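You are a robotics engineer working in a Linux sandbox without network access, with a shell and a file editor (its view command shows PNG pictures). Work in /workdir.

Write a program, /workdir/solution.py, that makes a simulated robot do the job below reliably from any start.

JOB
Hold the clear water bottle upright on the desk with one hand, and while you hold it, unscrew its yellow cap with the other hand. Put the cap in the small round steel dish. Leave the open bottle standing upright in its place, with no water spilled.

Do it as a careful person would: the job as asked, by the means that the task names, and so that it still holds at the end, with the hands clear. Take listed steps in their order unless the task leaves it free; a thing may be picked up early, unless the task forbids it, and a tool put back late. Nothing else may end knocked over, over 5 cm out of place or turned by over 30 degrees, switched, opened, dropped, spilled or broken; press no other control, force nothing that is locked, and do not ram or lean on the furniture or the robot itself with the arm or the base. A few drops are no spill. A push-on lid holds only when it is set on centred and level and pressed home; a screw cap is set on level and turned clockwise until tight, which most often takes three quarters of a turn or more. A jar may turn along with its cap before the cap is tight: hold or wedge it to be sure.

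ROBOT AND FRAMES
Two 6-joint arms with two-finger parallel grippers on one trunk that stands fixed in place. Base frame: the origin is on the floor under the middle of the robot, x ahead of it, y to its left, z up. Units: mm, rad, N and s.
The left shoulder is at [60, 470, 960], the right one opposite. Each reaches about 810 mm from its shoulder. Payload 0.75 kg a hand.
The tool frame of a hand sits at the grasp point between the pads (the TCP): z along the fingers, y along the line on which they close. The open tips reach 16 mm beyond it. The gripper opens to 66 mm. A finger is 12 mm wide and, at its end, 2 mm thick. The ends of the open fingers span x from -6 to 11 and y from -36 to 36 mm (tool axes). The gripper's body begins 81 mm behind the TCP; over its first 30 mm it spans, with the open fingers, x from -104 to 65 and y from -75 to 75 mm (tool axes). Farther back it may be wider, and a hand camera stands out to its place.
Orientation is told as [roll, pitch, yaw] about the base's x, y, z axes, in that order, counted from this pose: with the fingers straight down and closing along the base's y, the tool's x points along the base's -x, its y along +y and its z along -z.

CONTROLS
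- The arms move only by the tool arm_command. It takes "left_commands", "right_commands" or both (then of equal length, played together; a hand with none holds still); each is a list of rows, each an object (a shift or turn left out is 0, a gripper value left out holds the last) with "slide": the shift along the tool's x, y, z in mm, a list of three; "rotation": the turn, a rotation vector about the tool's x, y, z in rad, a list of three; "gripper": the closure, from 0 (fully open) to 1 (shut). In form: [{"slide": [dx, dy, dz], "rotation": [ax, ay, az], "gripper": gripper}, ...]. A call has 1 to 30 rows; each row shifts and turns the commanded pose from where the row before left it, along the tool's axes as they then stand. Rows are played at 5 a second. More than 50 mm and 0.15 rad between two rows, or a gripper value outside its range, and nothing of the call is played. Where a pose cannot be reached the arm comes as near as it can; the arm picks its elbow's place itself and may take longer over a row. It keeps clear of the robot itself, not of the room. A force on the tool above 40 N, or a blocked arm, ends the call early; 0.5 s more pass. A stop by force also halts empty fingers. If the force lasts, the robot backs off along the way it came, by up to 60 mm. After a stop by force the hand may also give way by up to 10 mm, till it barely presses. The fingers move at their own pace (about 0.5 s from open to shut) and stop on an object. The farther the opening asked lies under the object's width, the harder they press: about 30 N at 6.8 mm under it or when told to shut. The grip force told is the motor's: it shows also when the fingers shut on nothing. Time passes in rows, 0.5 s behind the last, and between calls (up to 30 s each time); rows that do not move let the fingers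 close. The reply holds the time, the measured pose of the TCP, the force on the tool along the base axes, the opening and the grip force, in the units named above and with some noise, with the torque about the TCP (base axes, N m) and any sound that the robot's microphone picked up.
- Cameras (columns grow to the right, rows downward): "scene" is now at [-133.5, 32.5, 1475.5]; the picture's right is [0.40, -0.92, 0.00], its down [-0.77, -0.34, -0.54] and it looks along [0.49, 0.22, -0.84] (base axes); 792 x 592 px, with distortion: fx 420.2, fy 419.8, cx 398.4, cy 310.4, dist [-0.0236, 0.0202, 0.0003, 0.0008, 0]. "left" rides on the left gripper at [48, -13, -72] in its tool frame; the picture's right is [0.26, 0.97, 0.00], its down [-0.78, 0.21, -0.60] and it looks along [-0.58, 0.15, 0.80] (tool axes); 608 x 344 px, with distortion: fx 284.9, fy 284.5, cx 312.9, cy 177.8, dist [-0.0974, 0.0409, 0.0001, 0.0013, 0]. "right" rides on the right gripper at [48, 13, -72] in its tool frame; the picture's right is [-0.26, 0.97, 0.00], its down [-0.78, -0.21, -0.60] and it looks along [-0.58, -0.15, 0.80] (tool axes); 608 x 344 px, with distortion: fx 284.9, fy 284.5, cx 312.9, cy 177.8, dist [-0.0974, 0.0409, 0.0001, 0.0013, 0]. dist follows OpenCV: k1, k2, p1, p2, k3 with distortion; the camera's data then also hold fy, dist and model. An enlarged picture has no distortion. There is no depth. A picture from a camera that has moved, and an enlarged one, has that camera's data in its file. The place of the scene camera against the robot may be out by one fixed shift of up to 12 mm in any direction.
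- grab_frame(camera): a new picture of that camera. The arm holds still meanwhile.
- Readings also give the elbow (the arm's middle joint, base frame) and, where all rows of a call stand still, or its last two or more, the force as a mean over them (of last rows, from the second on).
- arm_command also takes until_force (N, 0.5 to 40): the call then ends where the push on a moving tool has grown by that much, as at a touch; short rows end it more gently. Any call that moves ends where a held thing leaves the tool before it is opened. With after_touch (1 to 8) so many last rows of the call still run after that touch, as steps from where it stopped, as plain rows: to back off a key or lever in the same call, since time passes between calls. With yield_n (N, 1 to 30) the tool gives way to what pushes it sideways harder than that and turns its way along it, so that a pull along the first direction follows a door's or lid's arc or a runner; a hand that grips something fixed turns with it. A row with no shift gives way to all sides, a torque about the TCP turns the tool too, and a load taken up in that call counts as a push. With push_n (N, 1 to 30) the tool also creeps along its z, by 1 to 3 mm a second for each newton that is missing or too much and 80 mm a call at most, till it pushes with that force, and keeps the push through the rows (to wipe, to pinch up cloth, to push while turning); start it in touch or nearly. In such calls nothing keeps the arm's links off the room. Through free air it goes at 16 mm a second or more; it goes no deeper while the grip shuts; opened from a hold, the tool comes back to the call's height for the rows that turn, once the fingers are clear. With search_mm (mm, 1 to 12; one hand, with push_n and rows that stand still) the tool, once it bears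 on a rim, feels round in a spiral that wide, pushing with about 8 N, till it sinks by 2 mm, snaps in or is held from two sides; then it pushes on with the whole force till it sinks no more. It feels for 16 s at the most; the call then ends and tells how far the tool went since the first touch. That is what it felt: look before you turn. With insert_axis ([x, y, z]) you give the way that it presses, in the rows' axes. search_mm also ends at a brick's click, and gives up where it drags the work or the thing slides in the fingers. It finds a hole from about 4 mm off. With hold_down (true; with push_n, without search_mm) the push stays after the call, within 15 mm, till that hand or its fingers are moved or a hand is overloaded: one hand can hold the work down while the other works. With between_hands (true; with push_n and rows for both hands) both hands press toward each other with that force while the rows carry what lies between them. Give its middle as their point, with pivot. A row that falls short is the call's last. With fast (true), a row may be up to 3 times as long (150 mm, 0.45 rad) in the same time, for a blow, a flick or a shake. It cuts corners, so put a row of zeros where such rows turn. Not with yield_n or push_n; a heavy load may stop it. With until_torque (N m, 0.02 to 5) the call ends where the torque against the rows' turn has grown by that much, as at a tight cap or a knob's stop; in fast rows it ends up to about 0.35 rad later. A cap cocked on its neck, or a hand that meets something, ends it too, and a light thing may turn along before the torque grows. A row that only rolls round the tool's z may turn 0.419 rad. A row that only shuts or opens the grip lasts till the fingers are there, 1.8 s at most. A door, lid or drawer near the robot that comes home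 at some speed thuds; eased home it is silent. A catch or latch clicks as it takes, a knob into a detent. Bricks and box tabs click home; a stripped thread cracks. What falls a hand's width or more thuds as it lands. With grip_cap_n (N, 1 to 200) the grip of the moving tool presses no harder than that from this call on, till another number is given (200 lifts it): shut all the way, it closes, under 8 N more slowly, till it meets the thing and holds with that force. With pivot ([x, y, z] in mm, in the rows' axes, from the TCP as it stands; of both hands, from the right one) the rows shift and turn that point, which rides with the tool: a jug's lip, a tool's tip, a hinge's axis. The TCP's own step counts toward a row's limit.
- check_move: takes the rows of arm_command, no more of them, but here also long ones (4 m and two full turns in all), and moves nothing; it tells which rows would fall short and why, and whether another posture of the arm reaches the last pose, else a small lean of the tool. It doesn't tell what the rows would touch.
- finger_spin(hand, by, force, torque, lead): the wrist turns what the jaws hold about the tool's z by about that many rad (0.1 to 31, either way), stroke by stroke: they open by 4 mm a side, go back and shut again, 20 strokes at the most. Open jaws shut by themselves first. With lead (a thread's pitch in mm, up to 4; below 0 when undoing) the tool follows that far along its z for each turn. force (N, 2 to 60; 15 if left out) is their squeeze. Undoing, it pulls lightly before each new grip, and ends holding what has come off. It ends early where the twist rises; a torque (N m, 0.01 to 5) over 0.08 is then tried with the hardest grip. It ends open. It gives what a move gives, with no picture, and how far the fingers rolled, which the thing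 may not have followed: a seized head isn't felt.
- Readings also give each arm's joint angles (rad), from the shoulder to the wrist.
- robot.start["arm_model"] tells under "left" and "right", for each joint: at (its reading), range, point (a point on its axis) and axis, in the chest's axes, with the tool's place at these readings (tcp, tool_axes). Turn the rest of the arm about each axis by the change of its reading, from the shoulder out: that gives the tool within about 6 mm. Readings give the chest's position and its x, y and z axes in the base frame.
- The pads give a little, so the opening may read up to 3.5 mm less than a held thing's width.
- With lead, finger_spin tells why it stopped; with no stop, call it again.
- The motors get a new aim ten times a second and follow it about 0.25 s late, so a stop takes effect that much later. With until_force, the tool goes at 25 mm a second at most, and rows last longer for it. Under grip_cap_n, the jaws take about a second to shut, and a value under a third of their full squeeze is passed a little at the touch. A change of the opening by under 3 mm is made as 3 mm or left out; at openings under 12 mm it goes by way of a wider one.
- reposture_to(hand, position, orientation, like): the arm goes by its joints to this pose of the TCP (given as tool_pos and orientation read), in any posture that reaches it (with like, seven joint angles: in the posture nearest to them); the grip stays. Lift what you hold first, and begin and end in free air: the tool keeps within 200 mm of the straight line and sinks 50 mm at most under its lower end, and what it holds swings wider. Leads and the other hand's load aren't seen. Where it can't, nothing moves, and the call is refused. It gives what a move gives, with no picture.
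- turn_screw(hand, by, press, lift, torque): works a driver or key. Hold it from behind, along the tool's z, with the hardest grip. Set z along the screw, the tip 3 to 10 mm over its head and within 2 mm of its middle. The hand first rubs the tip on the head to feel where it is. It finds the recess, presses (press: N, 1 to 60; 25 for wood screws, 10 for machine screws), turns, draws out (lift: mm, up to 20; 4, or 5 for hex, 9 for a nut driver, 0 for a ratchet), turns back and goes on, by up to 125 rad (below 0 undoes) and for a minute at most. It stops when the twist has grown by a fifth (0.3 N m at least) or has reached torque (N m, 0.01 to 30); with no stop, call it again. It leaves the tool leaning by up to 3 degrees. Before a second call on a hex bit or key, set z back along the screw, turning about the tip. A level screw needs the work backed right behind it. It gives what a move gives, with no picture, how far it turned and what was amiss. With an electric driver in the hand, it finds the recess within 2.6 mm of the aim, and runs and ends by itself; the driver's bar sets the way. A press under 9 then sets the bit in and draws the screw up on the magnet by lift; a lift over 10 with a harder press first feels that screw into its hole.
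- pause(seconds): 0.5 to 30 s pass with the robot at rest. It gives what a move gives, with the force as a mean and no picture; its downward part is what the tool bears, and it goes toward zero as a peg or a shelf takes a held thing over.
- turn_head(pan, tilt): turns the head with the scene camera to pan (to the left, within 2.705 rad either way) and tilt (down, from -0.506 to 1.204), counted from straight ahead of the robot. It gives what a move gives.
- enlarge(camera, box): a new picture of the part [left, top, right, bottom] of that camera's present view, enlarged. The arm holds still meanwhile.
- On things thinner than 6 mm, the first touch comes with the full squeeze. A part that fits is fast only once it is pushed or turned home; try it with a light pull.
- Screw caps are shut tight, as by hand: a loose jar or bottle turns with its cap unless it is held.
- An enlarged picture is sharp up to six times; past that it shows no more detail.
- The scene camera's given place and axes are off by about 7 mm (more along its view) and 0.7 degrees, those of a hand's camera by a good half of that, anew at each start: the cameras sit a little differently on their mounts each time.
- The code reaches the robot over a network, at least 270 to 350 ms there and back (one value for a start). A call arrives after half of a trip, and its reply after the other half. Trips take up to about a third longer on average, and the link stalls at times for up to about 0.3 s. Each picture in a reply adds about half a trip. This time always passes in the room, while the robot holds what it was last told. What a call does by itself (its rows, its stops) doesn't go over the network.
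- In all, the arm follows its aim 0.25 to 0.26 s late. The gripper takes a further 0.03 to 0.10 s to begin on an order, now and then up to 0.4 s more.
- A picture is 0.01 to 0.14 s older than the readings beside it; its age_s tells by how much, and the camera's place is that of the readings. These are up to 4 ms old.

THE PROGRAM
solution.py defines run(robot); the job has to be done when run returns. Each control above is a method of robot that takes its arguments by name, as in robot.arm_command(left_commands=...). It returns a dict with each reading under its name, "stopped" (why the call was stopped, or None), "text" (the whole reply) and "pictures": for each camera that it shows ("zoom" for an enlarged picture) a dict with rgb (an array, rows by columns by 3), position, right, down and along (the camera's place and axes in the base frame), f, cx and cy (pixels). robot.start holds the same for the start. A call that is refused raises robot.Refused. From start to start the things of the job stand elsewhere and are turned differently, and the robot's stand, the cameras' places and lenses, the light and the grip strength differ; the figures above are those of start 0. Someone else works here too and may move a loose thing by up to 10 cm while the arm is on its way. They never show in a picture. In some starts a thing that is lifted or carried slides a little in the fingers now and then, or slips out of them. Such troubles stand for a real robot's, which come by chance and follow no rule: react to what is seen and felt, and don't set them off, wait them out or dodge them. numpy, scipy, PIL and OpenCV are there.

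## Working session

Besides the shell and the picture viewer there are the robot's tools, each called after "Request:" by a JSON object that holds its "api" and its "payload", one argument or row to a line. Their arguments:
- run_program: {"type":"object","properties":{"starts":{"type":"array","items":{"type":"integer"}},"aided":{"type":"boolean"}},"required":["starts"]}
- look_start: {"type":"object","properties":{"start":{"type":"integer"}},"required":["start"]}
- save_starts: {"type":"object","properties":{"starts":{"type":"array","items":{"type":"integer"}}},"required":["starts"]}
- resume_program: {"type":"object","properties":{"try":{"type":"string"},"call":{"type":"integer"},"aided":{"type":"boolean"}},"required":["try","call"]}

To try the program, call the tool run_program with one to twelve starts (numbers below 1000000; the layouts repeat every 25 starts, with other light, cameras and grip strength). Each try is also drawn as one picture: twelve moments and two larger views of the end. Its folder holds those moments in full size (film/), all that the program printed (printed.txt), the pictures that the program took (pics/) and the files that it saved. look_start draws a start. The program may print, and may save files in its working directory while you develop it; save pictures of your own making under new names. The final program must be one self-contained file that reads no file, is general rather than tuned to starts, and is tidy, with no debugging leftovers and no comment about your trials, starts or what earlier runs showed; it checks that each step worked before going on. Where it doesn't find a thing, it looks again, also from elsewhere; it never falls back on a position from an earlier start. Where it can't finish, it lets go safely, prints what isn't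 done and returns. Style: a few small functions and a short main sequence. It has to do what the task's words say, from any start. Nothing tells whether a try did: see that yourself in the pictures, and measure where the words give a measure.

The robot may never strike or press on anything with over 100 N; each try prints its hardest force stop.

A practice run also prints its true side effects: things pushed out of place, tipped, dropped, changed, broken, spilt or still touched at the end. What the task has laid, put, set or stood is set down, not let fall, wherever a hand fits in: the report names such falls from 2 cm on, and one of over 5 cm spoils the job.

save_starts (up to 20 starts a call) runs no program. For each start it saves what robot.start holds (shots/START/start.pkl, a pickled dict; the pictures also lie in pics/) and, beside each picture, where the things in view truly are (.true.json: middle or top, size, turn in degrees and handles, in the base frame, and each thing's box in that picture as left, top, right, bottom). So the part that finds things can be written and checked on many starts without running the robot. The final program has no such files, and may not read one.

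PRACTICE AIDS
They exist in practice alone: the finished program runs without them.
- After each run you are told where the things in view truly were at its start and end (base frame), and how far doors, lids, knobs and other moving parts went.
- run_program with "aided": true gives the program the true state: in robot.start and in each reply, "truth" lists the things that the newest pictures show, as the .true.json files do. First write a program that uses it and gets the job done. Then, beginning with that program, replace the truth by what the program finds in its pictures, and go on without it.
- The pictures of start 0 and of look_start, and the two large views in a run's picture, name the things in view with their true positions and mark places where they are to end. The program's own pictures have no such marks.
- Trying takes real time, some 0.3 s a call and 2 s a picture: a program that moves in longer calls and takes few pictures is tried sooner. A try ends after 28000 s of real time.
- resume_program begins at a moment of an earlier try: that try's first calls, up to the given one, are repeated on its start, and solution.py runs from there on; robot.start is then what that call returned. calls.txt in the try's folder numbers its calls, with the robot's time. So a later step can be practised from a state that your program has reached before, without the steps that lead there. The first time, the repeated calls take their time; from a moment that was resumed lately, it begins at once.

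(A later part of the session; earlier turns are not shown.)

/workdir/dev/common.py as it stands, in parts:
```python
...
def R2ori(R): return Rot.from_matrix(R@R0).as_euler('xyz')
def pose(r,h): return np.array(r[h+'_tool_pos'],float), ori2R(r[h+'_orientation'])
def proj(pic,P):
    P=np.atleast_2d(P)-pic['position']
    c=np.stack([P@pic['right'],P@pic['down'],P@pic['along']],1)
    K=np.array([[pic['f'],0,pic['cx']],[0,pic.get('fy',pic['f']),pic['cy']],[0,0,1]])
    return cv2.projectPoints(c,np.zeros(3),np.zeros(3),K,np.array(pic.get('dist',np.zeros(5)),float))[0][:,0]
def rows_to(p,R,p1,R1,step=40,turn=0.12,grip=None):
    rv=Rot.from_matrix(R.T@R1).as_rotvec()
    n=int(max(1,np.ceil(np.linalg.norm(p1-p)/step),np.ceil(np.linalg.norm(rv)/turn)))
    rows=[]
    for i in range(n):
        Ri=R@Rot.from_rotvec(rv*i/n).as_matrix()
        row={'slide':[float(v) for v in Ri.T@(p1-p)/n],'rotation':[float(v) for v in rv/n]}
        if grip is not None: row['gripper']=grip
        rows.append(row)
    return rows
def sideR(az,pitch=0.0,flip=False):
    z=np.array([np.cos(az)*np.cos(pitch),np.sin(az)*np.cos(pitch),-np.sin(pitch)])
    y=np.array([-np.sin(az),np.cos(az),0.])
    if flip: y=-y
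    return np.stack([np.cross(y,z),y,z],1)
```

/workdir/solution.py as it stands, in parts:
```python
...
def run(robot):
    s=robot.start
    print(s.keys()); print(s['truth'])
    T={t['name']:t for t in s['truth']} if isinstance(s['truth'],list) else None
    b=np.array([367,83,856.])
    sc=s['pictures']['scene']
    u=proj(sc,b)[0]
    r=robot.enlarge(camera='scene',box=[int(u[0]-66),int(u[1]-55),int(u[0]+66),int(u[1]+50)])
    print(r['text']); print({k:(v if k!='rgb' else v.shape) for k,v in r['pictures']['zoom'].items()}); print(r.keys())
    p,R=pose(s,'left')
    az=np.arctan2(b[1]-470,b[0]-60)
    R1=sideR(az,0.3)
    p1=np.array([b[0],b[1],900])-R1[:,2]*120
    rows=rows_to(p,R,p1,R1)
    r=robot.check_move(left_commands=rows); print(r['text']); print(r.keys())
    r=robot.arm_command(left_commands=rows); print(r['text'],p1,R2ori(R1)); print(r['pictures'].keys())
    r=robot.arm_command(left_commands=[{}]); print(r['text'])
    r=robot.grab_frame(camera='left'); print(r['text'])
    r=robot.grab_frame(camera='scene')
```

Request:
{"api": "run_program", "payload": {
  "starts": [0],
  "aided": true
}}

```text
start 0: the program ran to its end; ended at 6 s after 6 calls; force stops 0; side effects: none; picture: runs/003_start0/film.png
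truly, at the start (base frame, mm): water bottle middle [367.0, 83.0, 856.0], turned 75.0 degrees; lid middle [367.0, 83.0, 960.0], turned 75.0 degrees; steel screw dish middle [480.0, -180.0, 760.0], turned -90.0 degrees
truly, at the end (base frame, mm): water bottle middle [367.0, 83.0, 856.0], turned 75.0 degrees; lid middle [367.0, 83.0, 960.0], turned 75.0 degrees; steel screw dish middle [480.0, -180.0, 760.0], turned -90.0 degrees; new sealing strip length middle [600.0, -24.0, 753.0], turned to -0.0 degrees (shut 0.0, open 50.0)
truly, parts that move: new sealing strip length turns from 0 (shut) to 50 (open) degrees: -0 at the start, -0 to -0 on the way, -0 at the end
 0.4034, -0.915 ,  0.    ]), 'down': array([-0.7714, -0.3401, -0.5378]), 'along': array([ 0.4921,  0.217 , -0.843 ]), 'f': 2341.4, 'cx': -71.1, 'cy': 522.5, 'age_s': 0.021, 'rgb': (588, 792, 3)}
dict_keys(['stopped', 'text', '5.57 times; it has an f, cx and cy of its own', 'truth', 'pictures'])
left hand would fall short: row 11 (row 11: the arm can't take that pose from this posture; short by 14.0 mm and 0.087 rad; another posture of the arm reaches the last pose)
dict_keys(['stopped', 'text', 'left hand would fall short', 'truth', 'pictures'])
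time: 4.2
left_tool_pos: [292.7, 182.2, 990.5]
left_orientation: [-0.204, -1.012, -0.544]
left_wrist_force: [2.9, 1.8, 3.9]
left_torque: [-0.08, 0.24, -0.24]
left_gripper_width: 65.9
left_gripper_force: 0.1
left_joint angles: [0.981, -0.351, 0.0, 2.517, -1.801, 0.173, 2.032]
left_elbow: [33.8, 509.1, 1262.0]
left hand out of reach, approached as far as the arm can: row 11 (row 11: the arm can't take that pose from this posture; short by 14.0 mm and 0.087 rad)
right_tool_pos: [281.8, -67.0, 1068.4]
right_orientation: [-0.01, 0.005, 0.0]
right_wrist_force: [0.7, 2.0, 0.8]
right_torque: [-0.12, -0.01, -0.03]
right_gripper_width: 65.9
right_gripper_force: 0.1
right_joint angles: [1.068, 0.38, 0.0, 1.016, 0.0, 1.756, 1.066]
right_elbow: [139.9, -324.0, 1215.8]
left joints allow a turn about the tool's z of: [5.061, -1.047]
chest position: [0.2, -0.0, 960.3]
chest axes: [[1.0, 0.0, 0.0], [0.0, 1.0, 0.0], [0.0, 0.0, 1.0]]
head pan, tilt: [0.415, 1.004] [295.7532504  172.81267783 935.4624248 ] [-2.77555756e-16 -1.27079633e+00 -9.00165384e-01]
dict_keys([])
time: 5.2
left_tool_pos: [292.5, 182.7, 990.0]
left_orientation: [-0.201, -1.014, -0.548]
left_wrist_force: [3.8, 2.7, 1.6]
left_mean force: [3.61, 2.0, 2.58]
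left_torque: [-0.03, 0.15, -0.33]
left_gripper_width: 65.9
left_gripper_force: 0.0
left_joint angles: [0.983, -0.351, 0.0, 2.519, -1.813, 0.175, 2.044]
left_elbow: [33.8, 509.1, 1262.0]
right_tool_pos: [281.8, -67.0, 1068.4]
right_orientation: [-0.01, 0.005, 0.0]
right_wrist_force: [0.2, 0.4, 0.6]
right_mean force: [0.71, 1.06, 0.61]
right_torque: [-0.13, -0.06, 0.01]
right_gripper_width: 65.9
right_gripper_force: 0.1
right_joint angles: [1.068, 0.38, 0.0, 1.016, 0.0, 1.756, 1.066]
right_elbow: [139.9, -324.0, 1215.8]
left joints allow a turn about the tool's z of: [5.061, -1.047]
chest position: [0.2, -0.0, 960.3]
chest axes: [[1.0, 0.0, 0.0], [0.0, 1.0, 0.0], [0.0, 0.0, 1.0]]
head pan, tilt: [0.415, 1.004]
taken
```

```bash
cd /workdir; ls -R runs/003_start0; head -c 2500 runs/003_start0/printed.txt; cat runs/003_start0/calls.txt | cut -c1-200
```

```text
runs/003_start0:
calls.txt
film
film.png
pics
printed.txt
solution.py

runs/003_start0/film:
00_0s.png
01_0s.png
02_5s.png
03_5s.png
04_5s.png
05_5s.png
06_6s.png
07_6s.png
08_6s.png
09_6s.png
10_6s.png
11_6s.png

runs/003_start0/pics:
000_left.json
000_left.png
000_right.json
000_right.png
000_scene.json
000_scene.png
001_zoom.json
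001_zoom.png
006_left.json
006_left.png
007_scene.json
007_scene.png
dict_keys(['stopped', 'text', 'time', 'left_tool_pos', 'left_orientation', 'left_wrist_force', 'left_torque', 'left_gripper_width', 'left_gripper_force', 'left_joint angles', 'left_elbow', 'right_tool_pos', 'right_orientation', 'right_wrist_force', 'right_torque', 'right_gripper_width', 'right_gripper_force', 'right_joint angles', 'right_elbow', 'chest position', 'chest axes', 'head pan, tilt', 'truth', 'pictures', 'arm_model'])
[{'name': 'water bottle', 'centre': [367.0, 83.0, 856.0], 'size': [64.0, 64.0, 213.0], 'yaw': 75.0, 'tilt': 0, 'foot_top_z': [750.0, 963.0]}, {'name': 'lid', 'centre': [367.0, 83.0, 960.0], 'size': [32.0, 32.0, 13.0], 'yaw': 75.0, 'tilt': 0, 'foot_top_z': [953.0, 966.0]}, {'name': 'steel screw dish', 'centre': [480.0, -180.0, 760.0], 'size': [80.0, 76.0, 20.0], 'yaw': -90.0, 'tilt': 0, 'foot_top_z': [750.0, 770.0]}]
5.57 times; it has an f, cx and cy of its own
{'position': array([-133.5,   32.4, 1475.5]), 'right': array([ 0.4034, -0.915 ,  0.    ]), 'down': array([-0.7714, -0.3401, -0.5378]), 'along': array([ 0.4921,  0.217 , -0.843 ]), 'f': 2341.4, 'cx': -71.1, 'cy': 522.5, 'age_s': 0.021, 'rgb': (588, 792, 3)}
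dict_keys(['stopped', 'text', '5.57 times; it has an f, cx and cy of its own', 'truth', 'pictures'])
left hand would fall short: row 11 (row 11: the arm can't take that pose from this posture; short by 14.0 mm and 0.087 rad; another posture of the arm reaches the last pose)
dict_keys(['stopped', 'text', 'left hand would fall short', 'truth', 'pictures'])
time: 4.2
left_tool_pos: [292.7, 182.2, 990.5]
left_orientation: [-0.204, -1.012, -0.544]
left_wrist_force: [2.9, 1.8, 3.9]
left_torque: [-0.08, 0.24, -0.24]
left_gripper_width: 65.9
left_gripper_force: 0.1
left_joint angles: [0.981, -0.351, 0.0, 2.517, -1.801, 0.173, 2.032]
left_elbow: [33.8, 509.1, 1262.0]
left hand out of reach, approached as far as the arm can: row 11 (row 11: the arm can't take that pose from this posture; short by 14.0 mm and 0.087 rad)
right_tool_pos: [281.8, -67.0, 1068.4]
right_orientation: [-0.01, 0.005, 0.0]
right_wrist_force: [0.7, 2.0, 0.8]
right_torque: [-0.12, -0.01, -0.03]
right_gripper_width: 65.9
right_gripper_force: 0.1
right_joint angles: [1.068, 0.38, 0.0, 1.016, 0.0, 1.756, 1.066]
right_elbow: [139.9, -324.0, 1215.8]
left joints allow a turn about the tool's z of: [5.061, -1.047]
chest position: [0.2, -0.0, 960.3]
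chest axes: [[1.0, 0.0, 0.0], [0.0, 1.0, 0.0], [0.0, 0.0, 1.0]]
head pan, tilt: [0.415, 1.004] [295.7532504  172.81267783 1 0.2 s enlarge
2 0.7 s check_move
3 4.2 s arm_command
4 5.2 s arm_command
5 5.6 s grab_frame
6 6.0 s grab_frame
```

View /workdir/runs/003_start0/film.png

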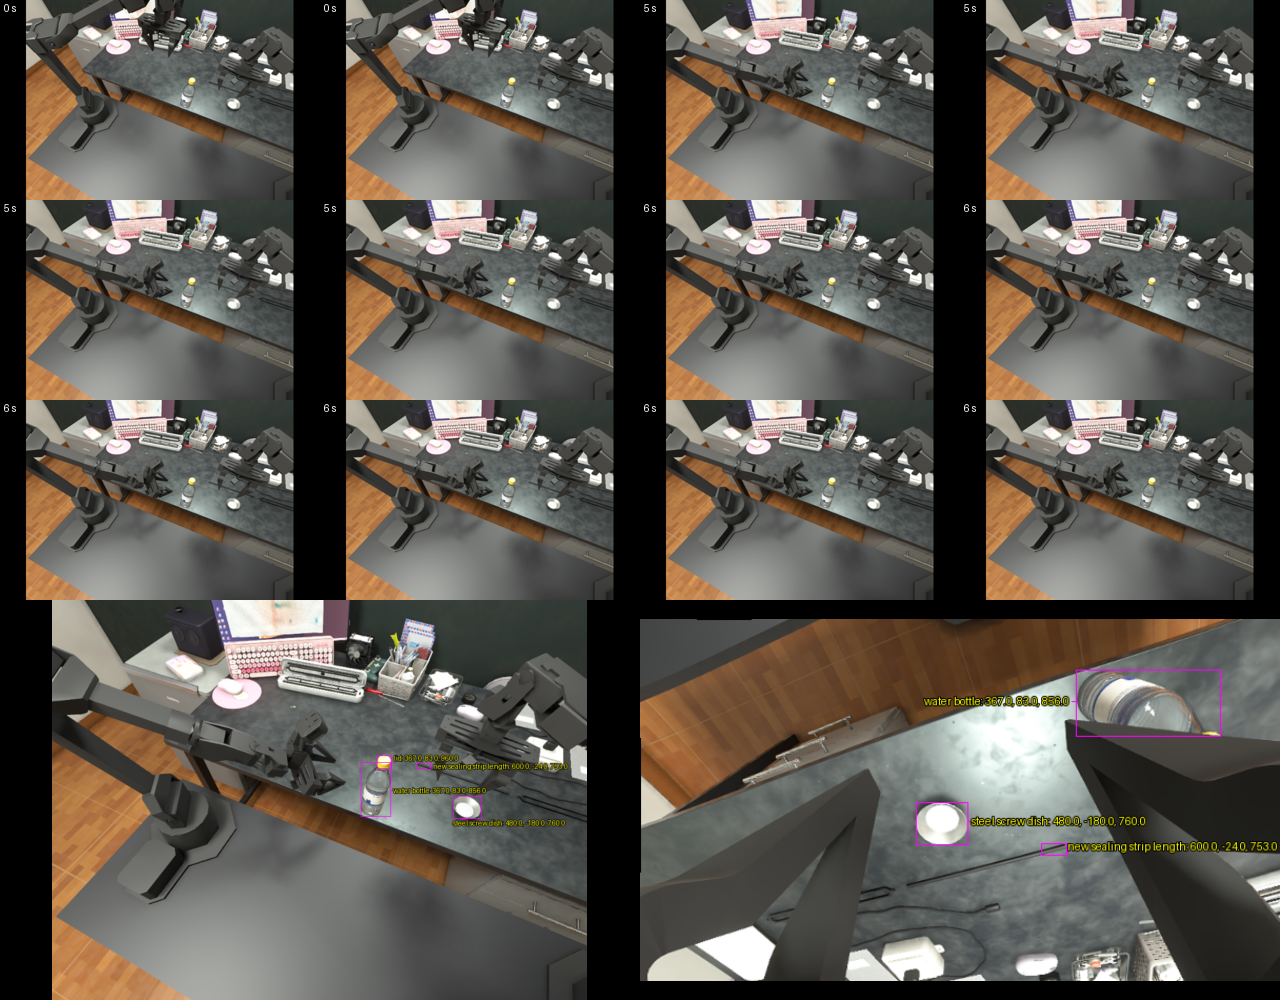

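View /workdir/runs/003_start0/pics/001_zoom.png

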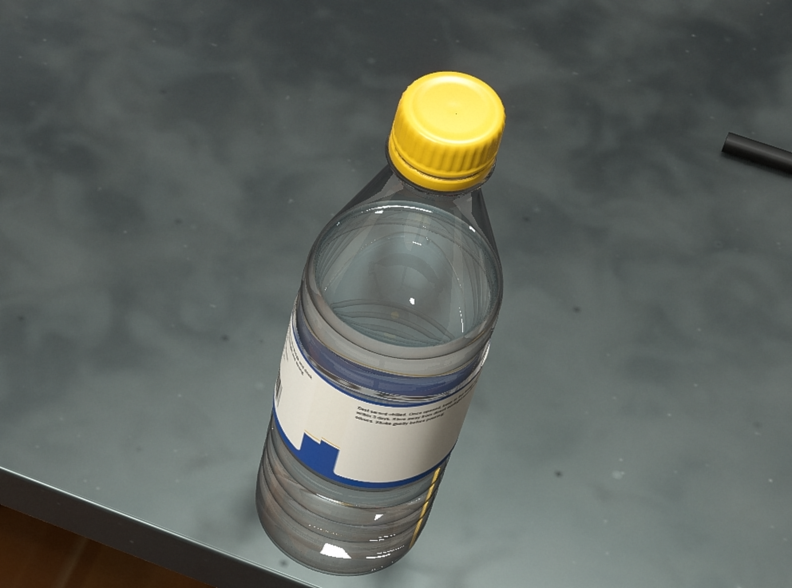

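View /workdir/runs/003_start0/pics/006_left.png

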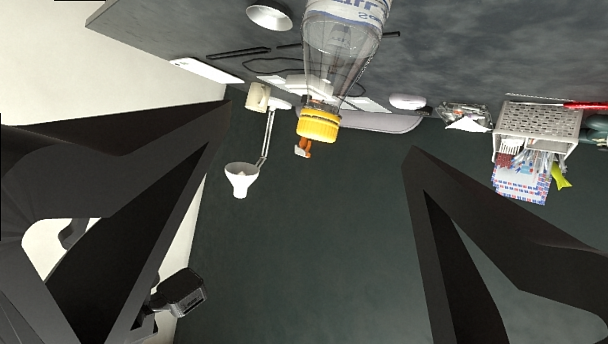

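```bash
cd /workdir; cat >> dev/common.py <<'E'
class Arm:
    def __init__(s,start,h):
        m=start['arm_model'][h]; s.at=np.array(m['at']); s.rng=np.array(m['range']); s.pt=np.array(m['point']); s.ax=np.array(m['axis'])
        s.tcp=np.array(m['tcp']); s.R=np.array(m['tool_axes']).T; s.c=np.array(start['chest position'])
    def fk(s,q):
        R=np.eye(3); t=np.zeros(3)
        for i in range(7):
            n=np.linalg.norm(s.ax[i])
            if n<.5: continue
            Ri=Rot.from_rotvec(s.ax[i]/n*(q[i]-s.at[i])).as_matrix()
            t=t+R@(s.pt[i]-Ri@s.pt[i]); R=R@Ri
        return R@s.tcp+t+s.c, R@s.R
    def ik(s,p,R,q0):
        from scipy.optimize import least_squares
        idx=[0,1,3,4,5,6]
        def full(x):
            q=np.zeros(7); q[idx]=x; return q
        def f(x):
            pp,RR=s.fk(full(x)); return np.r_[pp-p,200*Rot.from_matrix(R.T@RR).as_rotvec()]
        lo,hi=s.rng[idx].T
        r=least_squares(f,np.clip(np.array(q0)[idx],lo+1e-3,hi-1e-3),bounds=(lo,hi))
        return full(r.x),np.linalg.norm(r.fun)
E
cat > /tmp/k.py <<'E'
import sys; sys.path.insert(0,'dev')
from common import *
np.set_printoptions(precision=3,suppress=True)
s=pickle.load(open('shots/0/start.pkl','rb'))
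for h,sy in(('left',470),('right',-470)):
    A=Arm(s,h)
    print(h,A.fk(np.zeros(7)))
    for q in ([0,0,0,0.035,0,0,0],[0,0,0,1.57,0,0,0],[0,0.5,0,1.57,0,0,0],[0.5,0,0,1.57,0,0,0],[0,0,0,1.57,0,0.5,0],[0,0,0,1.57,0.5,0.5,0],[0,0,0,1.57,0,0,0.5]):
        p,R=A.fk(np.array(q)); print(q,p,R[:,2],R[:,0])
    for b in ([367,83],[361,-73],[474,197],[375,-209],[561,76],[448,3]):
        az=np.arctan2(b[1]-sy,b[0]-60)
        for pit in (0,0.3):
          for back in (0,120):
            R=sideR(az,pit); p=np.array([*b,860])-R[:,2]*back
            q,e=A.ik(p,R,[abs(az),0.5,0,1.5,0,-0.5,0]); print(b,pit,back,q,round(e,1))
E
python3 /tmp/k.py
```

```text
left (array([ 119.579,  469.944, 1759.901]), array([[ 1.   ,  0.001, -0.001],
       [-0.001,  1.   , -0.   ],
       [ 0.001,  0.   ,  1.   ]]))
[0, 0, 0, 0.035, 0, 0, 0] [ 137.062  469.946 1759.601] [ 0.034 -0.     0.999] [ 0.999 -0.001 -0.034]
[0, 0, 0, 1.57, 0, 0, 0] [ 619.378  470.01  1260.844] [ 1.    -0.     0.002] [ 0.002 -0.001 -1.   ]
[0, 0.5, 0, 1.57, 0, 0, 0] [695.013 470.02  955.968] [ 0.878 -0.    -0.478] [-0.478 -0.001 -0.878]
[0.5, 0, 0, 1.57, 0, 0, 0] [ 550.929  201.925 1260.844] [ 0.878 -0.479  0.002] [ 0.001 -0.001 -1.   ]
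[0, 0, 0, 1.57, 0, 0.5, 0] [ 595.075  470.002 1165.062] [ 0.878 -0.    -0.478] [-0.478 -0.001 -0.878]
[0, 0, 0, 1.57, 0.5, 0.5, 0] [ 595.068  424.168 1176.796] [ 0.878 -0.23  -0.419] [-0.478 -0.422 -0.77 ]
[0, 0, 0, 1.57, 0, 0, 0.5] [ 619.378  470.063 1260.854] [1.    0.    0.001] [ 0.001 -0.48  -0.877]
[367, 83] 0 0 [ 0.901  0.688  0.     2.26   0.    -1.376 -0.001] 0.0
[367, 83] 0 120 [ 0.901  0.692  0.     2.662  0.001 -1.782 -0.001] 0.0
[367, 83] 0.3 0 [ 0.901  0.485  0.     2.279  0.001 -0.893 -0.001] 0.0
[367, 83] 0.3 120 [ 0.901  0.181  0.     2.705  0.001 -1.014 -0.001] 0.0
[361, -73] 0 0 [ 1.065  0.843  0.     1.746  0.    -1.018 -0.001] 0.0
[361, -73] 0 120 [ 1.065  0.693  0.     2.235  0.001 -1.356 -0.001] 0.0
[361, -73] 0.3 0 [ 1.065  0.703  0.     1.75   0.001 -0.582 -0.001] 0.0
[361, -73] 0.3 120 [ 1.065  0.386  0.     2.243  0.001 -0.757 -0.001] 0.0
[474, 197] 0 0 [ 0.583  0.689  0.     2.253  0.    -1.371 -0.001] 0.0
[474, 197] 0 120 [ 0.584  0.69   0.     2.656  0.    -1.775 -0.001] 0.0
[474, 197] 0.3 0 [ 0.583  0.488  0.     2.272  0.    -0.888 -0.001] 0.0
[474, 197] 0.3 120 [ 0.584  0.184  0.     2.698  0.001 -1.01  -0.001] 0.0
[375, -209] 0 0 [ 1.137  1.159  0.     0.997  0.001 -0.585 -0.001] 0.0
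[375, -209] 0 120 [ 1.137  0.857  0.     1.71   0.    -0.995 -0.001] 0.0
[375, -209] 0.3 0 [ 1.137  1.058  0.     0.986  0.002 -0.172 -0.003] 0.0
[375, -209] 0.3 120 [ 1.137  0.647  0.     1.697  0.001 -0.472 -0.002] 0.0
[561, 76] 0 0 [ 0.667  0.873  0.     1.669  0.    -0.97  -0.001] 0.0
[561, 76] 0 120 [ 0.667  0.707  0.     2.174  0.    -1.309 -0.001] 0.0
[561, 76] 0.3 0 [ 0.667  0.738  0.     1.671  0.001 -0.538 -0.001] 0.0
[561, 76] 0.3 120 [ 0.667  0.416  0.     2.178  0.001 -0.723 -0.001] 0.0
[448, 3] 0 0 [ 0.878  0.821  0.     1.808  0.    -1.057 -0.001] 0.0
[448, 3] 0 120 [ 0.878  0.683  0.     2.285  0.    -1.396 -0.001] 0.0
[448, 3] 0.3 0 [ 0.878  0.675  0.     1.813  0.001 -0.617 -0.001] 0.0
[448, 3] 0.3 120 [ 0.878  0.361  0.     2.295  0.001 -0.785 -0.001] 0.0
right (array([ 119.608, -469.99 , 1760.09 ]), array([[ 1.   , -0.001, -0.001],
       [ 0.001,  1.   , -0.   ],
       [ 0.001,  0.   ,  1.   ]]))
[0, 0, 0, 0.035, 0, 0, 0] [ 137.097 -469.99  1759.789] [ 0.034 -0.     0.999] [ 0.999  0.001 -0.034]
[0, 0, 0, 1.57, 0, 0, 0] [ 619.567 -470.015 1260.854] [ 1.    -0.     0.002] [ 0.002  0.001 -1.   ]
[0, 0.5, 0, 1.57, 0, 0, 0] [ 695.184 -470.019  955.886] [ 0.878 -0.    -0.478] [-0.478  0.001 -0.878]
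[0.5, 0, 0, 1.57, 0, 0, 0] [ 551.098 -201.839 1260.854] [0.878 0.479 0.002] [ 0.001  0.001 -1.   ]
[0, 0, 0, 1.57, 0, 0.5, 0] [ 595.227 -470.025 1165.028] [ 0.878 -0.    -0.478] [-0.478  0.001 -0.878]
[0, 0, 0, 1.57, 0.5, 0.5, 0] [ 595.22  -424.165 1176.727] [ 0.878  0.229 -0.419] [-0.478  0.422 -0.771]
[0, 0, 0, 1.57, 0, 0, 0.5] [ 619.567 -470.048 1260.849] [ 1.    -0.     0.002] [ 0.002  0.48  -0.877]
[367, 83] 0 0 [ 1.064  0.863  0.     1.693  0.001 -0.984 -0.001] 0.0
[367, 83] 0 120 [ 1.065  0.702  0.     2.193  0.001 -1.323 -0.001] 0.0
[367, 83] 0.3 0 [ 1.064  0.727  0.     1.696  0.001 -0.551 -0.001] 0.0
[367, 83] 0.3 120 [ 1.065  0.407  0.     2.198  0.001 -0.733 -0.001] 0.0
[361, -73] 0 0 [ 0.923  0.69   0.     2.246  0.001 -1.364 -0.001] 0.0
[361, -73] 0 120 [ 0.923  0.687  0.     2.649  0.001 -1.765 -0.001] 0.0
[361, -73] 0.3 0 [ 0.923  0.49   0.     2.264  0.001 -0.883 -0.001] 0.0
[361, -73] 0.3 120 [ 0.923  0.186  0.     2.691  0.001 -1.005 -0.001] 0.0
[474, 197] 0 0 [ 1.016  1.222  0.     0.81   0.001 -0.427 -0.001] 17.1
[474, 197] 0 120 [ 1.016  0.927  0.     1.531  0.001 -0.887 -0.001] 0.0
[474, 197] 0.3 0 [ 1.016  1.222  0.     0.642 -0.028  0.008  0.027] 4.7
[474, 197] 0.3 120 [ 1.016  0.736  0.     1.512  0.001 -0.377 -0.001] 0.0
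[375, -209] 0 0 [ 0.693  0.667  0.     2.553  0.001 -1.648 -0.001] 0.0
[375, -209] 0 120 [ 0.694  0.594  0.     2.936  0.003 -1.833  0.   ] 31.1
[375, -209] 0.3 0 [ 0.692  0.39   0.     2.588  0.001 -1.107 -0.001] 0.0
[375, -209] 0.3 120 [ 0.693  0.087  0.     2.995  0.001 -1.21  -0.001] 0.0
[561, 76] 0 0 [ 0.829  1.131  0.     1.059  0.001 -0.619 -0.001] 0.0
[561, 76] 0 120 [ 0.829  0.843  0.     1.746  0.    -1.018 -0.001] 0.0
[561, 76] 0.3 0 [ 0.829  1.027  0.     1.049  0.001 -0.205 -0.002] 0.0
[561, 76] 0.3 120 [ 0.829  0.628  0.     1.734  0.001 -0.491 -0.001] 0.0
[448, 3] 0 0 [ 0.884  0.827  0.     1.788  0.    -1.044 -0.001] 0.0
[448, 3] 0 120 [ 0.884  0.685  0.     2.269  0.001 -1.383 -0.001] 0.0
[448, 3] 0.3 0 [ 0.884  0.684  0.     1.793  0.001 -0.605 -0.001] 0.0
[448, 3] 0.3 120 [ 0.884  0.369  0.     2.278  0.001 -0.776 -0.001] 0.0
```

```bash
cd /workdir; cat >> dev/common.py <<'E'
np.set_printoptions(precision=3,suppress=True,linewidth=200)
SH={'left':np.array([60,470,960.]),'right':np.array([60,-470,960.])}
LOG=[]
def keep(tag,r):
    LOG.append((tag,r)); return r
def dump():
    pickle.dump(LOG,open('log.pkl','wb'))
class Hand:
    def __init__(s,robot,h):
        s.robot=robot; s.h=h; s.p,s.R=pose(robot.start,h); s.last=robot.start
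    def show(s,tag,r):
        s.last=r
        p,R=pose(r,s.h)
        print(f"{tag:14s} t={r['time']:.1f} cmd",s.p.round(1),'err',(p-s.p).round(1),'rot',np.degrees(Rot.from_matrix(R@s.R.T).as_rotvec()).round(1),'F',r[s.h+'_wrist_force'],'T',r[s.h+'_torque'],'w',r[s.h+'_gripper_width'],r[s.h+'_gripper_force'],'q',r[s.h+'_joint angles'],r['stopped'] or '', [l for l in r['text'].split('\n') if not l.startswith(('time','left_','right_','chest','head')) and 'joints allow' not in l] or '')
        keep(tag,r)
        return r
    def rows(s,rows,tag='rows',**k):
        for row in rows:
            s.p=s.p+s.R@np.array(row.get('slide',[0,0,0.])); s.R=s.R@Rot.from_rotvec(row.get('rotation',[0,0,0.])).as_matrix()
        for i in range(0,len(rows),30):
            r=s.robot.arm_command(**{s.h+'_commands':rows[i:i+30]},**k)
        return s.show(tag,r)
    def go(s,p,R=None,step=40,turn=0.12,grip=None,tag='go',**k):
        return s.rows(rows_to(s.p,s.R,np.array(p,float),s.R if R is None else R,step,turn,grip),tag,**k)
    def repo(s,p,R,like=None):
        k={} if like is None else {'like':[float(v) for v in like]}
        r=s.robot.reposture_to(hand=s.h,position=[float(v) for v in p],orientation=[float(v) for v in R2ori(R)],**k)
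        s.p=np.array(p,float); s.R=R
        return s.show('repo',r)
def truth(r):
    return {t['name']:t for t in r.get('truth',[])}
def zoom_at(robot,cam,pic,P,half,tag='zoom'):
    u=proj(pic,P)[0]; H,W=pic['rgb'].shape[:2]; hh=half*H/W
    x=np.clip(u[0],half,W-half); y=np.clip(u[1],hh,H-hh)
    return keep(tag,robot.enlarge(camera=cam,box=[int(x-half),int(y-hh),int(x+half),int(y+hh)]))
E
cat dev/common.py > solution.py; cat >> solution.py <<'E'
def run(robot):
    s=robot.start; keep('start',s)
    b=np.array(truth(s)['water bottle']['centre'])
    L=Hand(robot,'left'); A=Arm(s,'left')
    az=np.arctan2(b[1]-470,b[0]-60); u=np.array([np.cos(az),np.sin(az),0])
    Rd=sideR(az,np.pi/2)
    L.go(np.array([b[0],b[1],1070])-u*250,Rd)
    R1=sideR(az,0.0)
    p1=np.array([b[0],b[1],960])-u*150
    q,e=A.ik(p1,R1,[abs(az),0.5,0,1.5,0,-0.5,0]); print(q,e)
    L.repo(p1,R1,q)
    keep('left',robot.grab_frame(camera='left'))
    L.go(np.array([b[0],b[1],870])-u*150,R1)
    r=keep('left',robot.grab_frame(camera='left')); print(r['truth'])
    pic=r['pictures']['left']
    keep('z',robot.enlarge(camera='left',box=[150,0,454,172]))
    keep('scene',robot.grab_frame(camera='scene'))
    for d in (1,1,1,1,2,2,-1,-1,-1,-1,-2,-2,-4,4):
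        L.go(L.p+L.R[:,1]*d,tag=f'lat {d}')
    L.go(np.array([b[0],b[1],870])-u*70,R1)
    r=keep('left',robot.grab_frame(camera='left'))
    dump()
E
```

```text
(no output)
```

Request:
{"api": "run_program", "payload": {
  "starts": [8],
  "aided": true
}}

```text
start 8: the program ran to its end; ended at 27 s after 23 calls; force stops 0; side effects: none; picture: runs/004_start8/film.png
truly, at the start (base frame, mm): water bottle middle [361.0, -73.0, 856.0], turned 119.0 degrees; lid middle [361.0, -73.0, 960.0], turned 119.0 degrees; steel screw dish middle [480.0, -180.0, 760.0], turned -90.0 degrees; new sealing strip length middle [600.0, -234.0, 753.0], turned to -0.0 degrees (shut 0.0, open 50.0); new sealing strip length middle [600.0, -192.0, 753.0], turned to 0.0 degrees (shut 0.0, open 50.0); new sealing strip length middle [600.0, -276.0, 753.0], turned to -0.0 degrees (shut 0.0, open 50.0); new sealing strip middle [600.0, -150.0, 754.0], turned -90.0 degrees; new sealing strip length middle [600.0, -108.0, 753.0], turned to 0.0 degrees (shut 0.0, open 50.0); new sealing strip length middle [600.0, -66.0, 753.0], turned to -0.0 degrees (shut 0.0, open 50.0); new sealing strip length middle [600.0, -24.0, 753.0], turned to -0.0 degrees (shut 0.0, open 50.0)
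truly, at the end (base frame, mm): water bottle middle [361.0, -73.0, 856.0], turned 119.0 degrees; lid middle [361.0, -73.0, 960.0], turned 119.0 degrees; steel screw dish middle [480.0, -180.0, 760.0], turned -90.0 degrees; new sealing strip length middle [600.0, -24.0, 753.0], turned to -0.0 degrees (shut 0.0, open 50.0); new sealing strip length middle [600.0, -66.0, 753.0], turned to -0.0 degrees (shut 0.0, open 50.0); new sealing strip length middle [600.0, -108.0, 753.0], turned to 0.0 degrees (shut 0.0, open 50.0); new sealing strip middle [600.0, -150.0, 754.0], turned -90.0 degrees; new sealing strip length middle [600.0, -192.0, 753.0], turned to 0.0 degrees (shut 0.0, open 50.0); new sealing strip length middle [600.0, -234.0, 753.0], turned to -0.0 degrees (shut 0.0, open 50.0); new sealing strip length middle [600.0, -276.0, 753.0], turned to -0.0 degrees (shut 0.0, open 50.0); power lead connector middle [710.0, -170.0, 755.0], turned 0.0 degrees
truly, parts that move: new sealing strip length turns from 0 (shut) to 50 (open) degrees: -0 at the start, -0 to -0 on the way, -0 at the end; new sealing strip length turns from 0 (shut) to 50 (open) degrees: 0 at the start, 0 to 0 on the way, 0 at the end; new sealing strip length turns from 0 (shut) to 50 (open) degrees: -0 at the start, -0 to -0 on the way, -0 at the end; new sealing strip length turns from 0 (shut) to 50 (open) degrees: 0 at the start, 0 to 0 on the way, 0 at the end; new sealing strip length turns from 0 (shut) to 50 (open) degrees: -0 at the start, -0 to -0 on the way, -0 at the end; new sealing strip length turns from 0 (shut) to 50 (open) degrees: -0 at the start, -0 to -0 on the way, -0 at the end
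1.414, -0.002]  
lat 1          t=13.4 cmd [290.9  59.6 870. ] err [-2.7 -0.1 -4.3] rot [0.6 0.3 0.2] F [-2.5, 2.6, 5.2] T [0.04, 0.06, 0.08] w 66.0 0.1 q [1.065, 0.639, 0.0, 2.358, 0.003, -1.414, -0.002]  
lat 1          t=14.5 cmd [291.8  60.1 870. ] err [-2.7 -0.2 -4.4] rot [0.7 0.3 0. ] F [-3.3, 2.3, 5.6] T [0.0, 0.01, 0.13] w 66.0 0.0 q [1.061, 0.641, 0.0, 2.358, -0.002, -1.414, -0.002]  
lat 2          t=15.5 cmd [293.5  61.1 870. ] err [-1.8  0.3 -4.2] rot [0.7 0.2 0.2] F [-3.0, 2.4, 6.0] T [0.01, -0.02, 0.11] w 66.0 0.1 q [1.051, 0.641, 0.0, 2.358, -0.01, -1.414, -0.002]  
lat 2          t=16.6 cmd [295.3  62.1 870. ] err [-1.9  0.4 -4.4] rot [0.7 0.1 0.1] F [-2.3, 0.5, 8.6] T [0.35, 0.17, 0.11] w 66.0 0.2 q [1.044, 0.641, 0.0, 2.358, -0.019, -1.414, -0.002]  
lat -1         t=17.7 cmd [294.4  61.6 870. ] err [-0.9  0.9 -4.4] rot [0.7 0.1 0.2] F [-0.9, 1.2, 6.7] T [0.26, 0.12, -0.08] w 66.0 0.0 q [1.042, 0.641, 0.0, 2.358, -0.019, -1.415, -0.002]  
lat -1         t=18.7 cmd [293.5  61.1 870. ] err [ 0.3  1.5 -4.5] rot [0.7 0.1 0.3] F [-0.2, 3.2, 3.7] T [-0.13, -0.11, -0.11] w 66.0 0.0 q [1.042, 0.641, 0.0, 2.356, -0.017, -1.415, -0.002]  
lat -1         t=19.8 cmd [292.6  60.6 870. ] err [ 1.2  1.9 -4.5] rot [0.7 0.1 0.3] F [1.1, 1.3, 7.4] T [0.27, 0.12, -0.12] w 66.0 0.1 q [1.044, 0.641, 0.0, 2.356, -0.016, -1.415, -0.002]  
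lat -1         t=20.9 cmd [291.8  60.1 870. ] err [ 1.2  1.9 -4.5] rot [0.7 0.2 0.3] F [-1.6, 5.1, 6.2] T [0.08, 0.0, -0.11] w 66.0 0.1 q [1.047, 0.641, 0.0, 2.356, -0.012, -1.415, -0.002]  
lat -2         t=21.9 cmd [290.   59.2 870. ] err [ 1.3  1.7 -4.6] rot [0.6 0.2 0.2] F [1.7, 2.4, 2.8] T [-0.01, -0.05, -0.08] w 66.0 0.0 q [1.054, 0.641, 0.0, 2.356, -0.007, -1.415, -0.002]  
lat -2         t=23.0 cmd [288.3  58.2 870. ] err [ 1.4  1.7 -4.6] rot [0.6 0.2 0.3] F [-0.4, 2.6, 7.1] T [0.22, 0.12, -0.09] w 66.0 0.1 q [1.059, 0.642, 0.0, 2.356, 0.0, -1.415, -0.002]  
lat -4         t=24.1 cmd [284.8  56.3 870. ] err [ 1.5  1.7 -4.3] rot [0.4 0.3 0.3] F [0.6, 2.4, 7.0] T [0.2, 0.11, -0.1] w 66.0 0.1 q [1.077, 0.642, 0.0, 2.356, 0.017, -1.415, -0.002]  
lat 4          t=25.1 cmd [288.3  58.2 870. ] err [-0.8  0.4 -4.7] rot [0.5 0.3 0.2] F [-1.2, 0.0, 7.1] T [0.18, 0.14, 0.08] w 66.0 0.1 q [1.068, 0.642, 0.0, 2.356, 0.007, -1.415, -0.002]  
go             t=26.4 cmd [327.1 -11.8 870. ] err [ 0.8  3.5 -5. ] rot [0.8 0.1 0.1] F [-6.5, 7.5, 8.1] T [-0.26, -0.16, 0.11] w 66.0 0.1 q [1.059, 0.714, 0.0, 2.063, -0.003, -1.192, -0.005]
```

```bash
cd /workdir; ls runs/004_start8 runs/004_start8/pics; head -8 runs/004_start8/printed.txt | cut -c1-330; python3 -c "
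import cv2,numpy as np,glob
fs=sorted(glob.glob('runs/004_start8/pics/0*left.png'))[1:]+glob.glob('runs/004_start8/pics/0*zoom.png')
ims=[cv2.resize(cv2.imread(f),(912,516)) for f in fs]
cv2.imwrite('/tmp/a.png',np.vstack([np.hstack(ims[:2]),np.hstack(ims[2:4])]))
"
```

```text
runs/004_start8:
calls.txt
film
film.png
log.pkl
pics
printed.txt
solution.py

runs/004_start8/pics:
000_left.json
000_left.png
000_right.json
000_right.png
000_scene.json
000_scene.png
004_left.json
004_left.png
006_left.json
006_left.png
007_zoom.json
007_zoom.png
008_scene.json
008_scene.png
027_left.json
027_left.png
go             t=2.5 cmd [ 239.8  145.7 1070. ] err [ 0.8 -3.2 -4. ] rot [0.9 0.3 0.4] F [8.0, -16.3, 7.8] T [0.34, 0.07, 0.02] w 66.0 0.0 q [1.068, 0.059, 0.0, 1.478, -0.002, 1.62, 0.009]  
[ 1.065  0.286  0.     2.41  -0.    -1.125 -0.001] 2.5514770544307654e-13
solution.py:94: UserWarning: Gimbal lock detected. Setting third angle to zero since it is not possible to uniquely determine all angles.
  L.repo(p1,R1,q)
repo           t=6.7 cmd [288.3  58.2 960. ] err [ 0.9 -0.5 -1.6] rot [0.2 0.2 0.2] F [3.9, -2.0, 6.7] T [0.36, 0.18, -0.09] w 66.0 0.0 q [1.066, 0.291, 0.0, 2.407, 0.005, -1.122, -0.002]  
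go             t=8.7 cmd [288.3  58.2 870. ] err [-3.2  0.4 -3.8] rot [0.8 0.6 0.3] F [-1.9, 6.6, 9.5] T [0.18, 0.12, -0.09] w 66.0 0.1 q [1.079, 0.634, 0.0, 2.361, 0.019, -1.407, -0.002]  
[{'name': 'water bottle', 'centre': [361.0, -73.0, 856.0], 'size': [64.0, 64.0, 213.0], 'yaw': 119.0, 'tilt': 0, 'foot_top_z': [750.0, 963.0]}, {'name': 'lid', 'centre': [361.0, -73.0, 960.0], 'size': [32.0, 32.0, 13.0], 'yaw': 119.0, 'tilt': 0, 'foot_top_z': [953.0, 966.0]}, {'name': 'steel screw dish', 'centre': [480.0, -180.0
lat 1          t=11.3 cmd [289.2  58.7 870. ] err [-3.8 -0.9 -4.2] rot [0.7 0.4 0.2] F [-2.3, 1.8, 8.4] T [0.29, 0.2, 0.09] w 66.0 0.1 q [1.077, 0.639, 0.0, 2.358, 0.016, -1.41, -0.002]  
```

View /tmp/a.png

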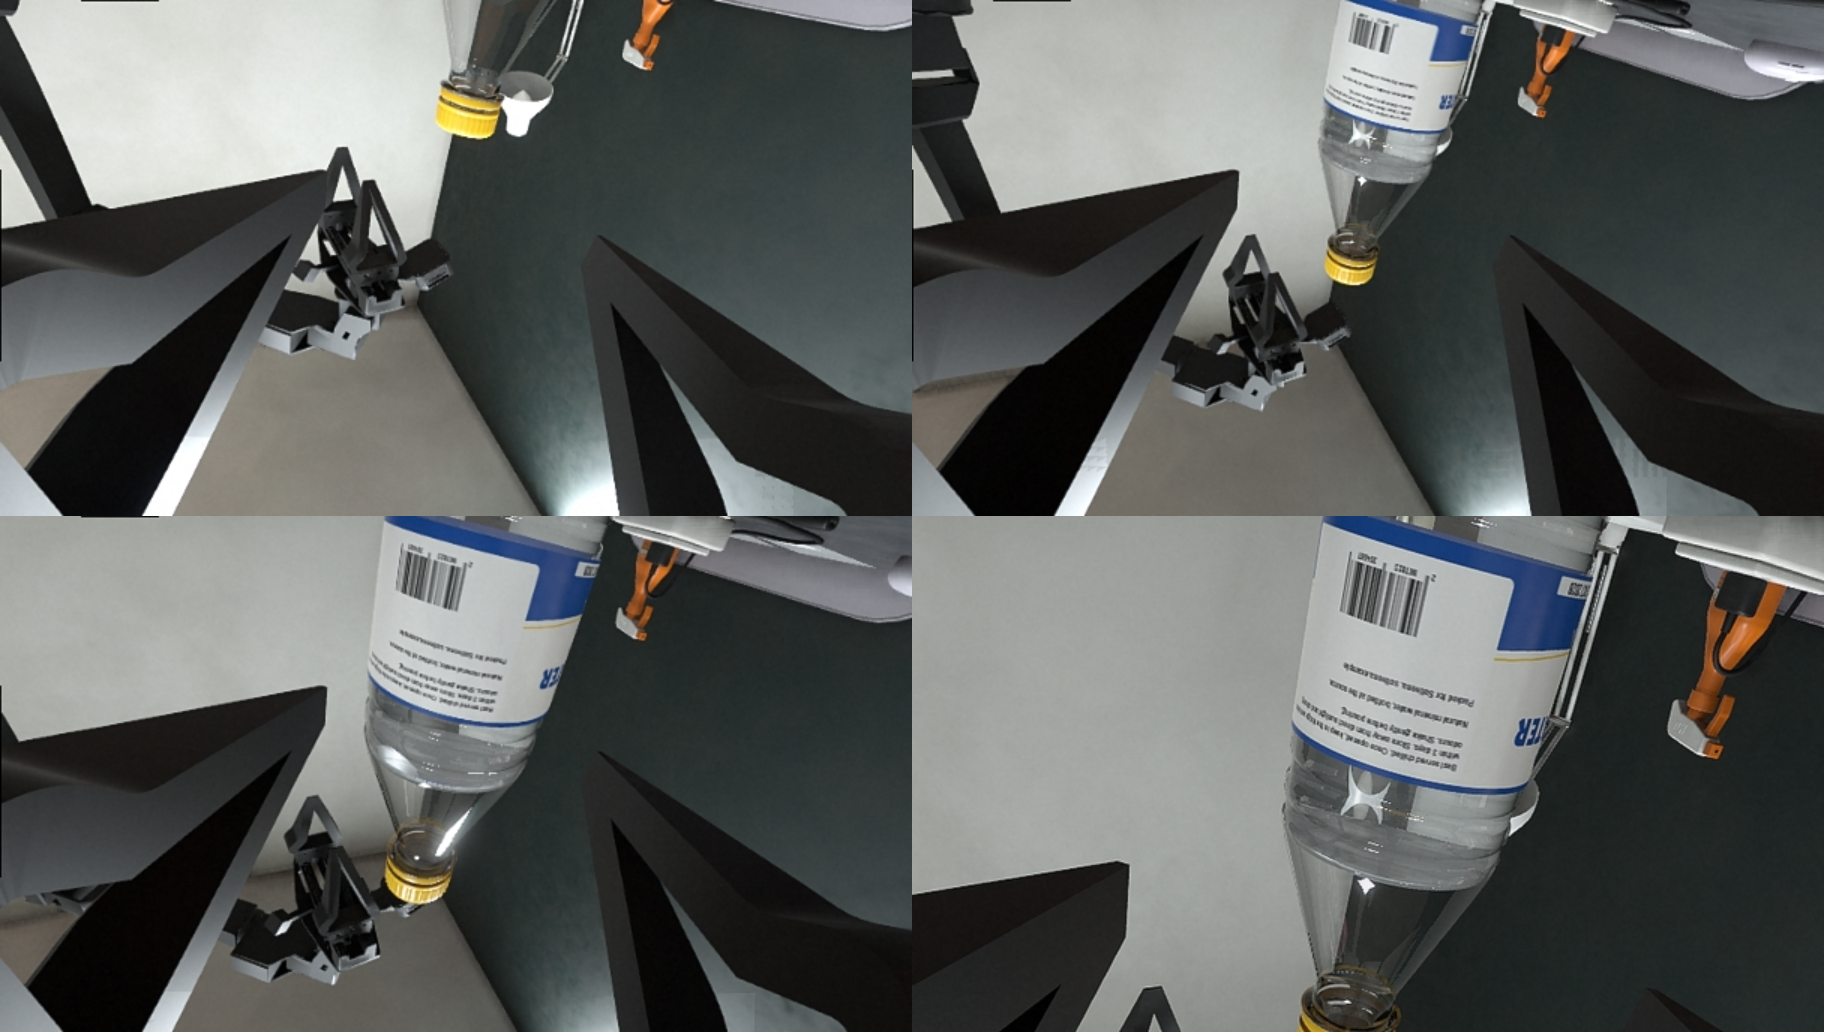

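```bash
cd /workdir; cat > /tmp/ov.py <<'E'
import sys; sys.path.insert(0,'dev')
from common import *
L=pickle.load(open('runs/004_start8/log.pkl','rb'))
out=[]
for tag,r in L:
    if tag=='start': continue
    for c,p in r['pictures'].items():
        if c=='scene': continue
        im=cv2.resize(p['rgb'][...,::-1],None,fx=1.5,fy=1.5,interpolation=cv2.INTER_CUBIC)
        a=np.linspace(0,2*np.pi,60)
        for z,rad in ((966,16),(953,16),(900,32),(880,32),(860,32),(840,32),(820,32),(800,32)):
            u=proj(p,np.stack([361+rad*np.cos(a),-73+rad*np.sin(a),z+0*a],1))
            for x in u: cv2.circle(im,tuple(int(v) for v in (x+.5)*1.5),1,(0,0,255),-1)
        out.append(im)
        if c=='left':
            print(r.keys())
cv2.imwrite('/tmp/a.png',np.vstack([np.hstack(out[:2]),np.hstack(out[2:4])]))
E
python3 /tmp/ov.py
```

```text
dict_keys(['stopped', 'text', 'taken', 'truth', 'pictures'])
dict_keys(['stopped', 'text', 'taken', 'truth', 'pictures'])
dict_keys(['stopped', 'text', 'taken', 'truth', 'pictures'])Traceback (most recent call last):
  File "/tmp/ov.py", line 17, in <module>
    cv2.imwrite('/tmp/a.png',np.vstack([np.hstack(out[:2]),np.hstack(out[2:4])]))
                                                           ~~~~~~~~~^^^^^^^^^^
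    return _nx.concatenate(arrs, 1, dtype=dtype, casting=casting)
           ~~~~~~~~~~~~~~~^^^^^^^^^^^^^^^^^^^^^^^^^^^^^^^^^^^^^^^
ValueError: all the input array dimensions except for the concatenation axis must match exactly, but along dimension 0, the array at index 0 has size 519 and the array at index 1 has size 516
```

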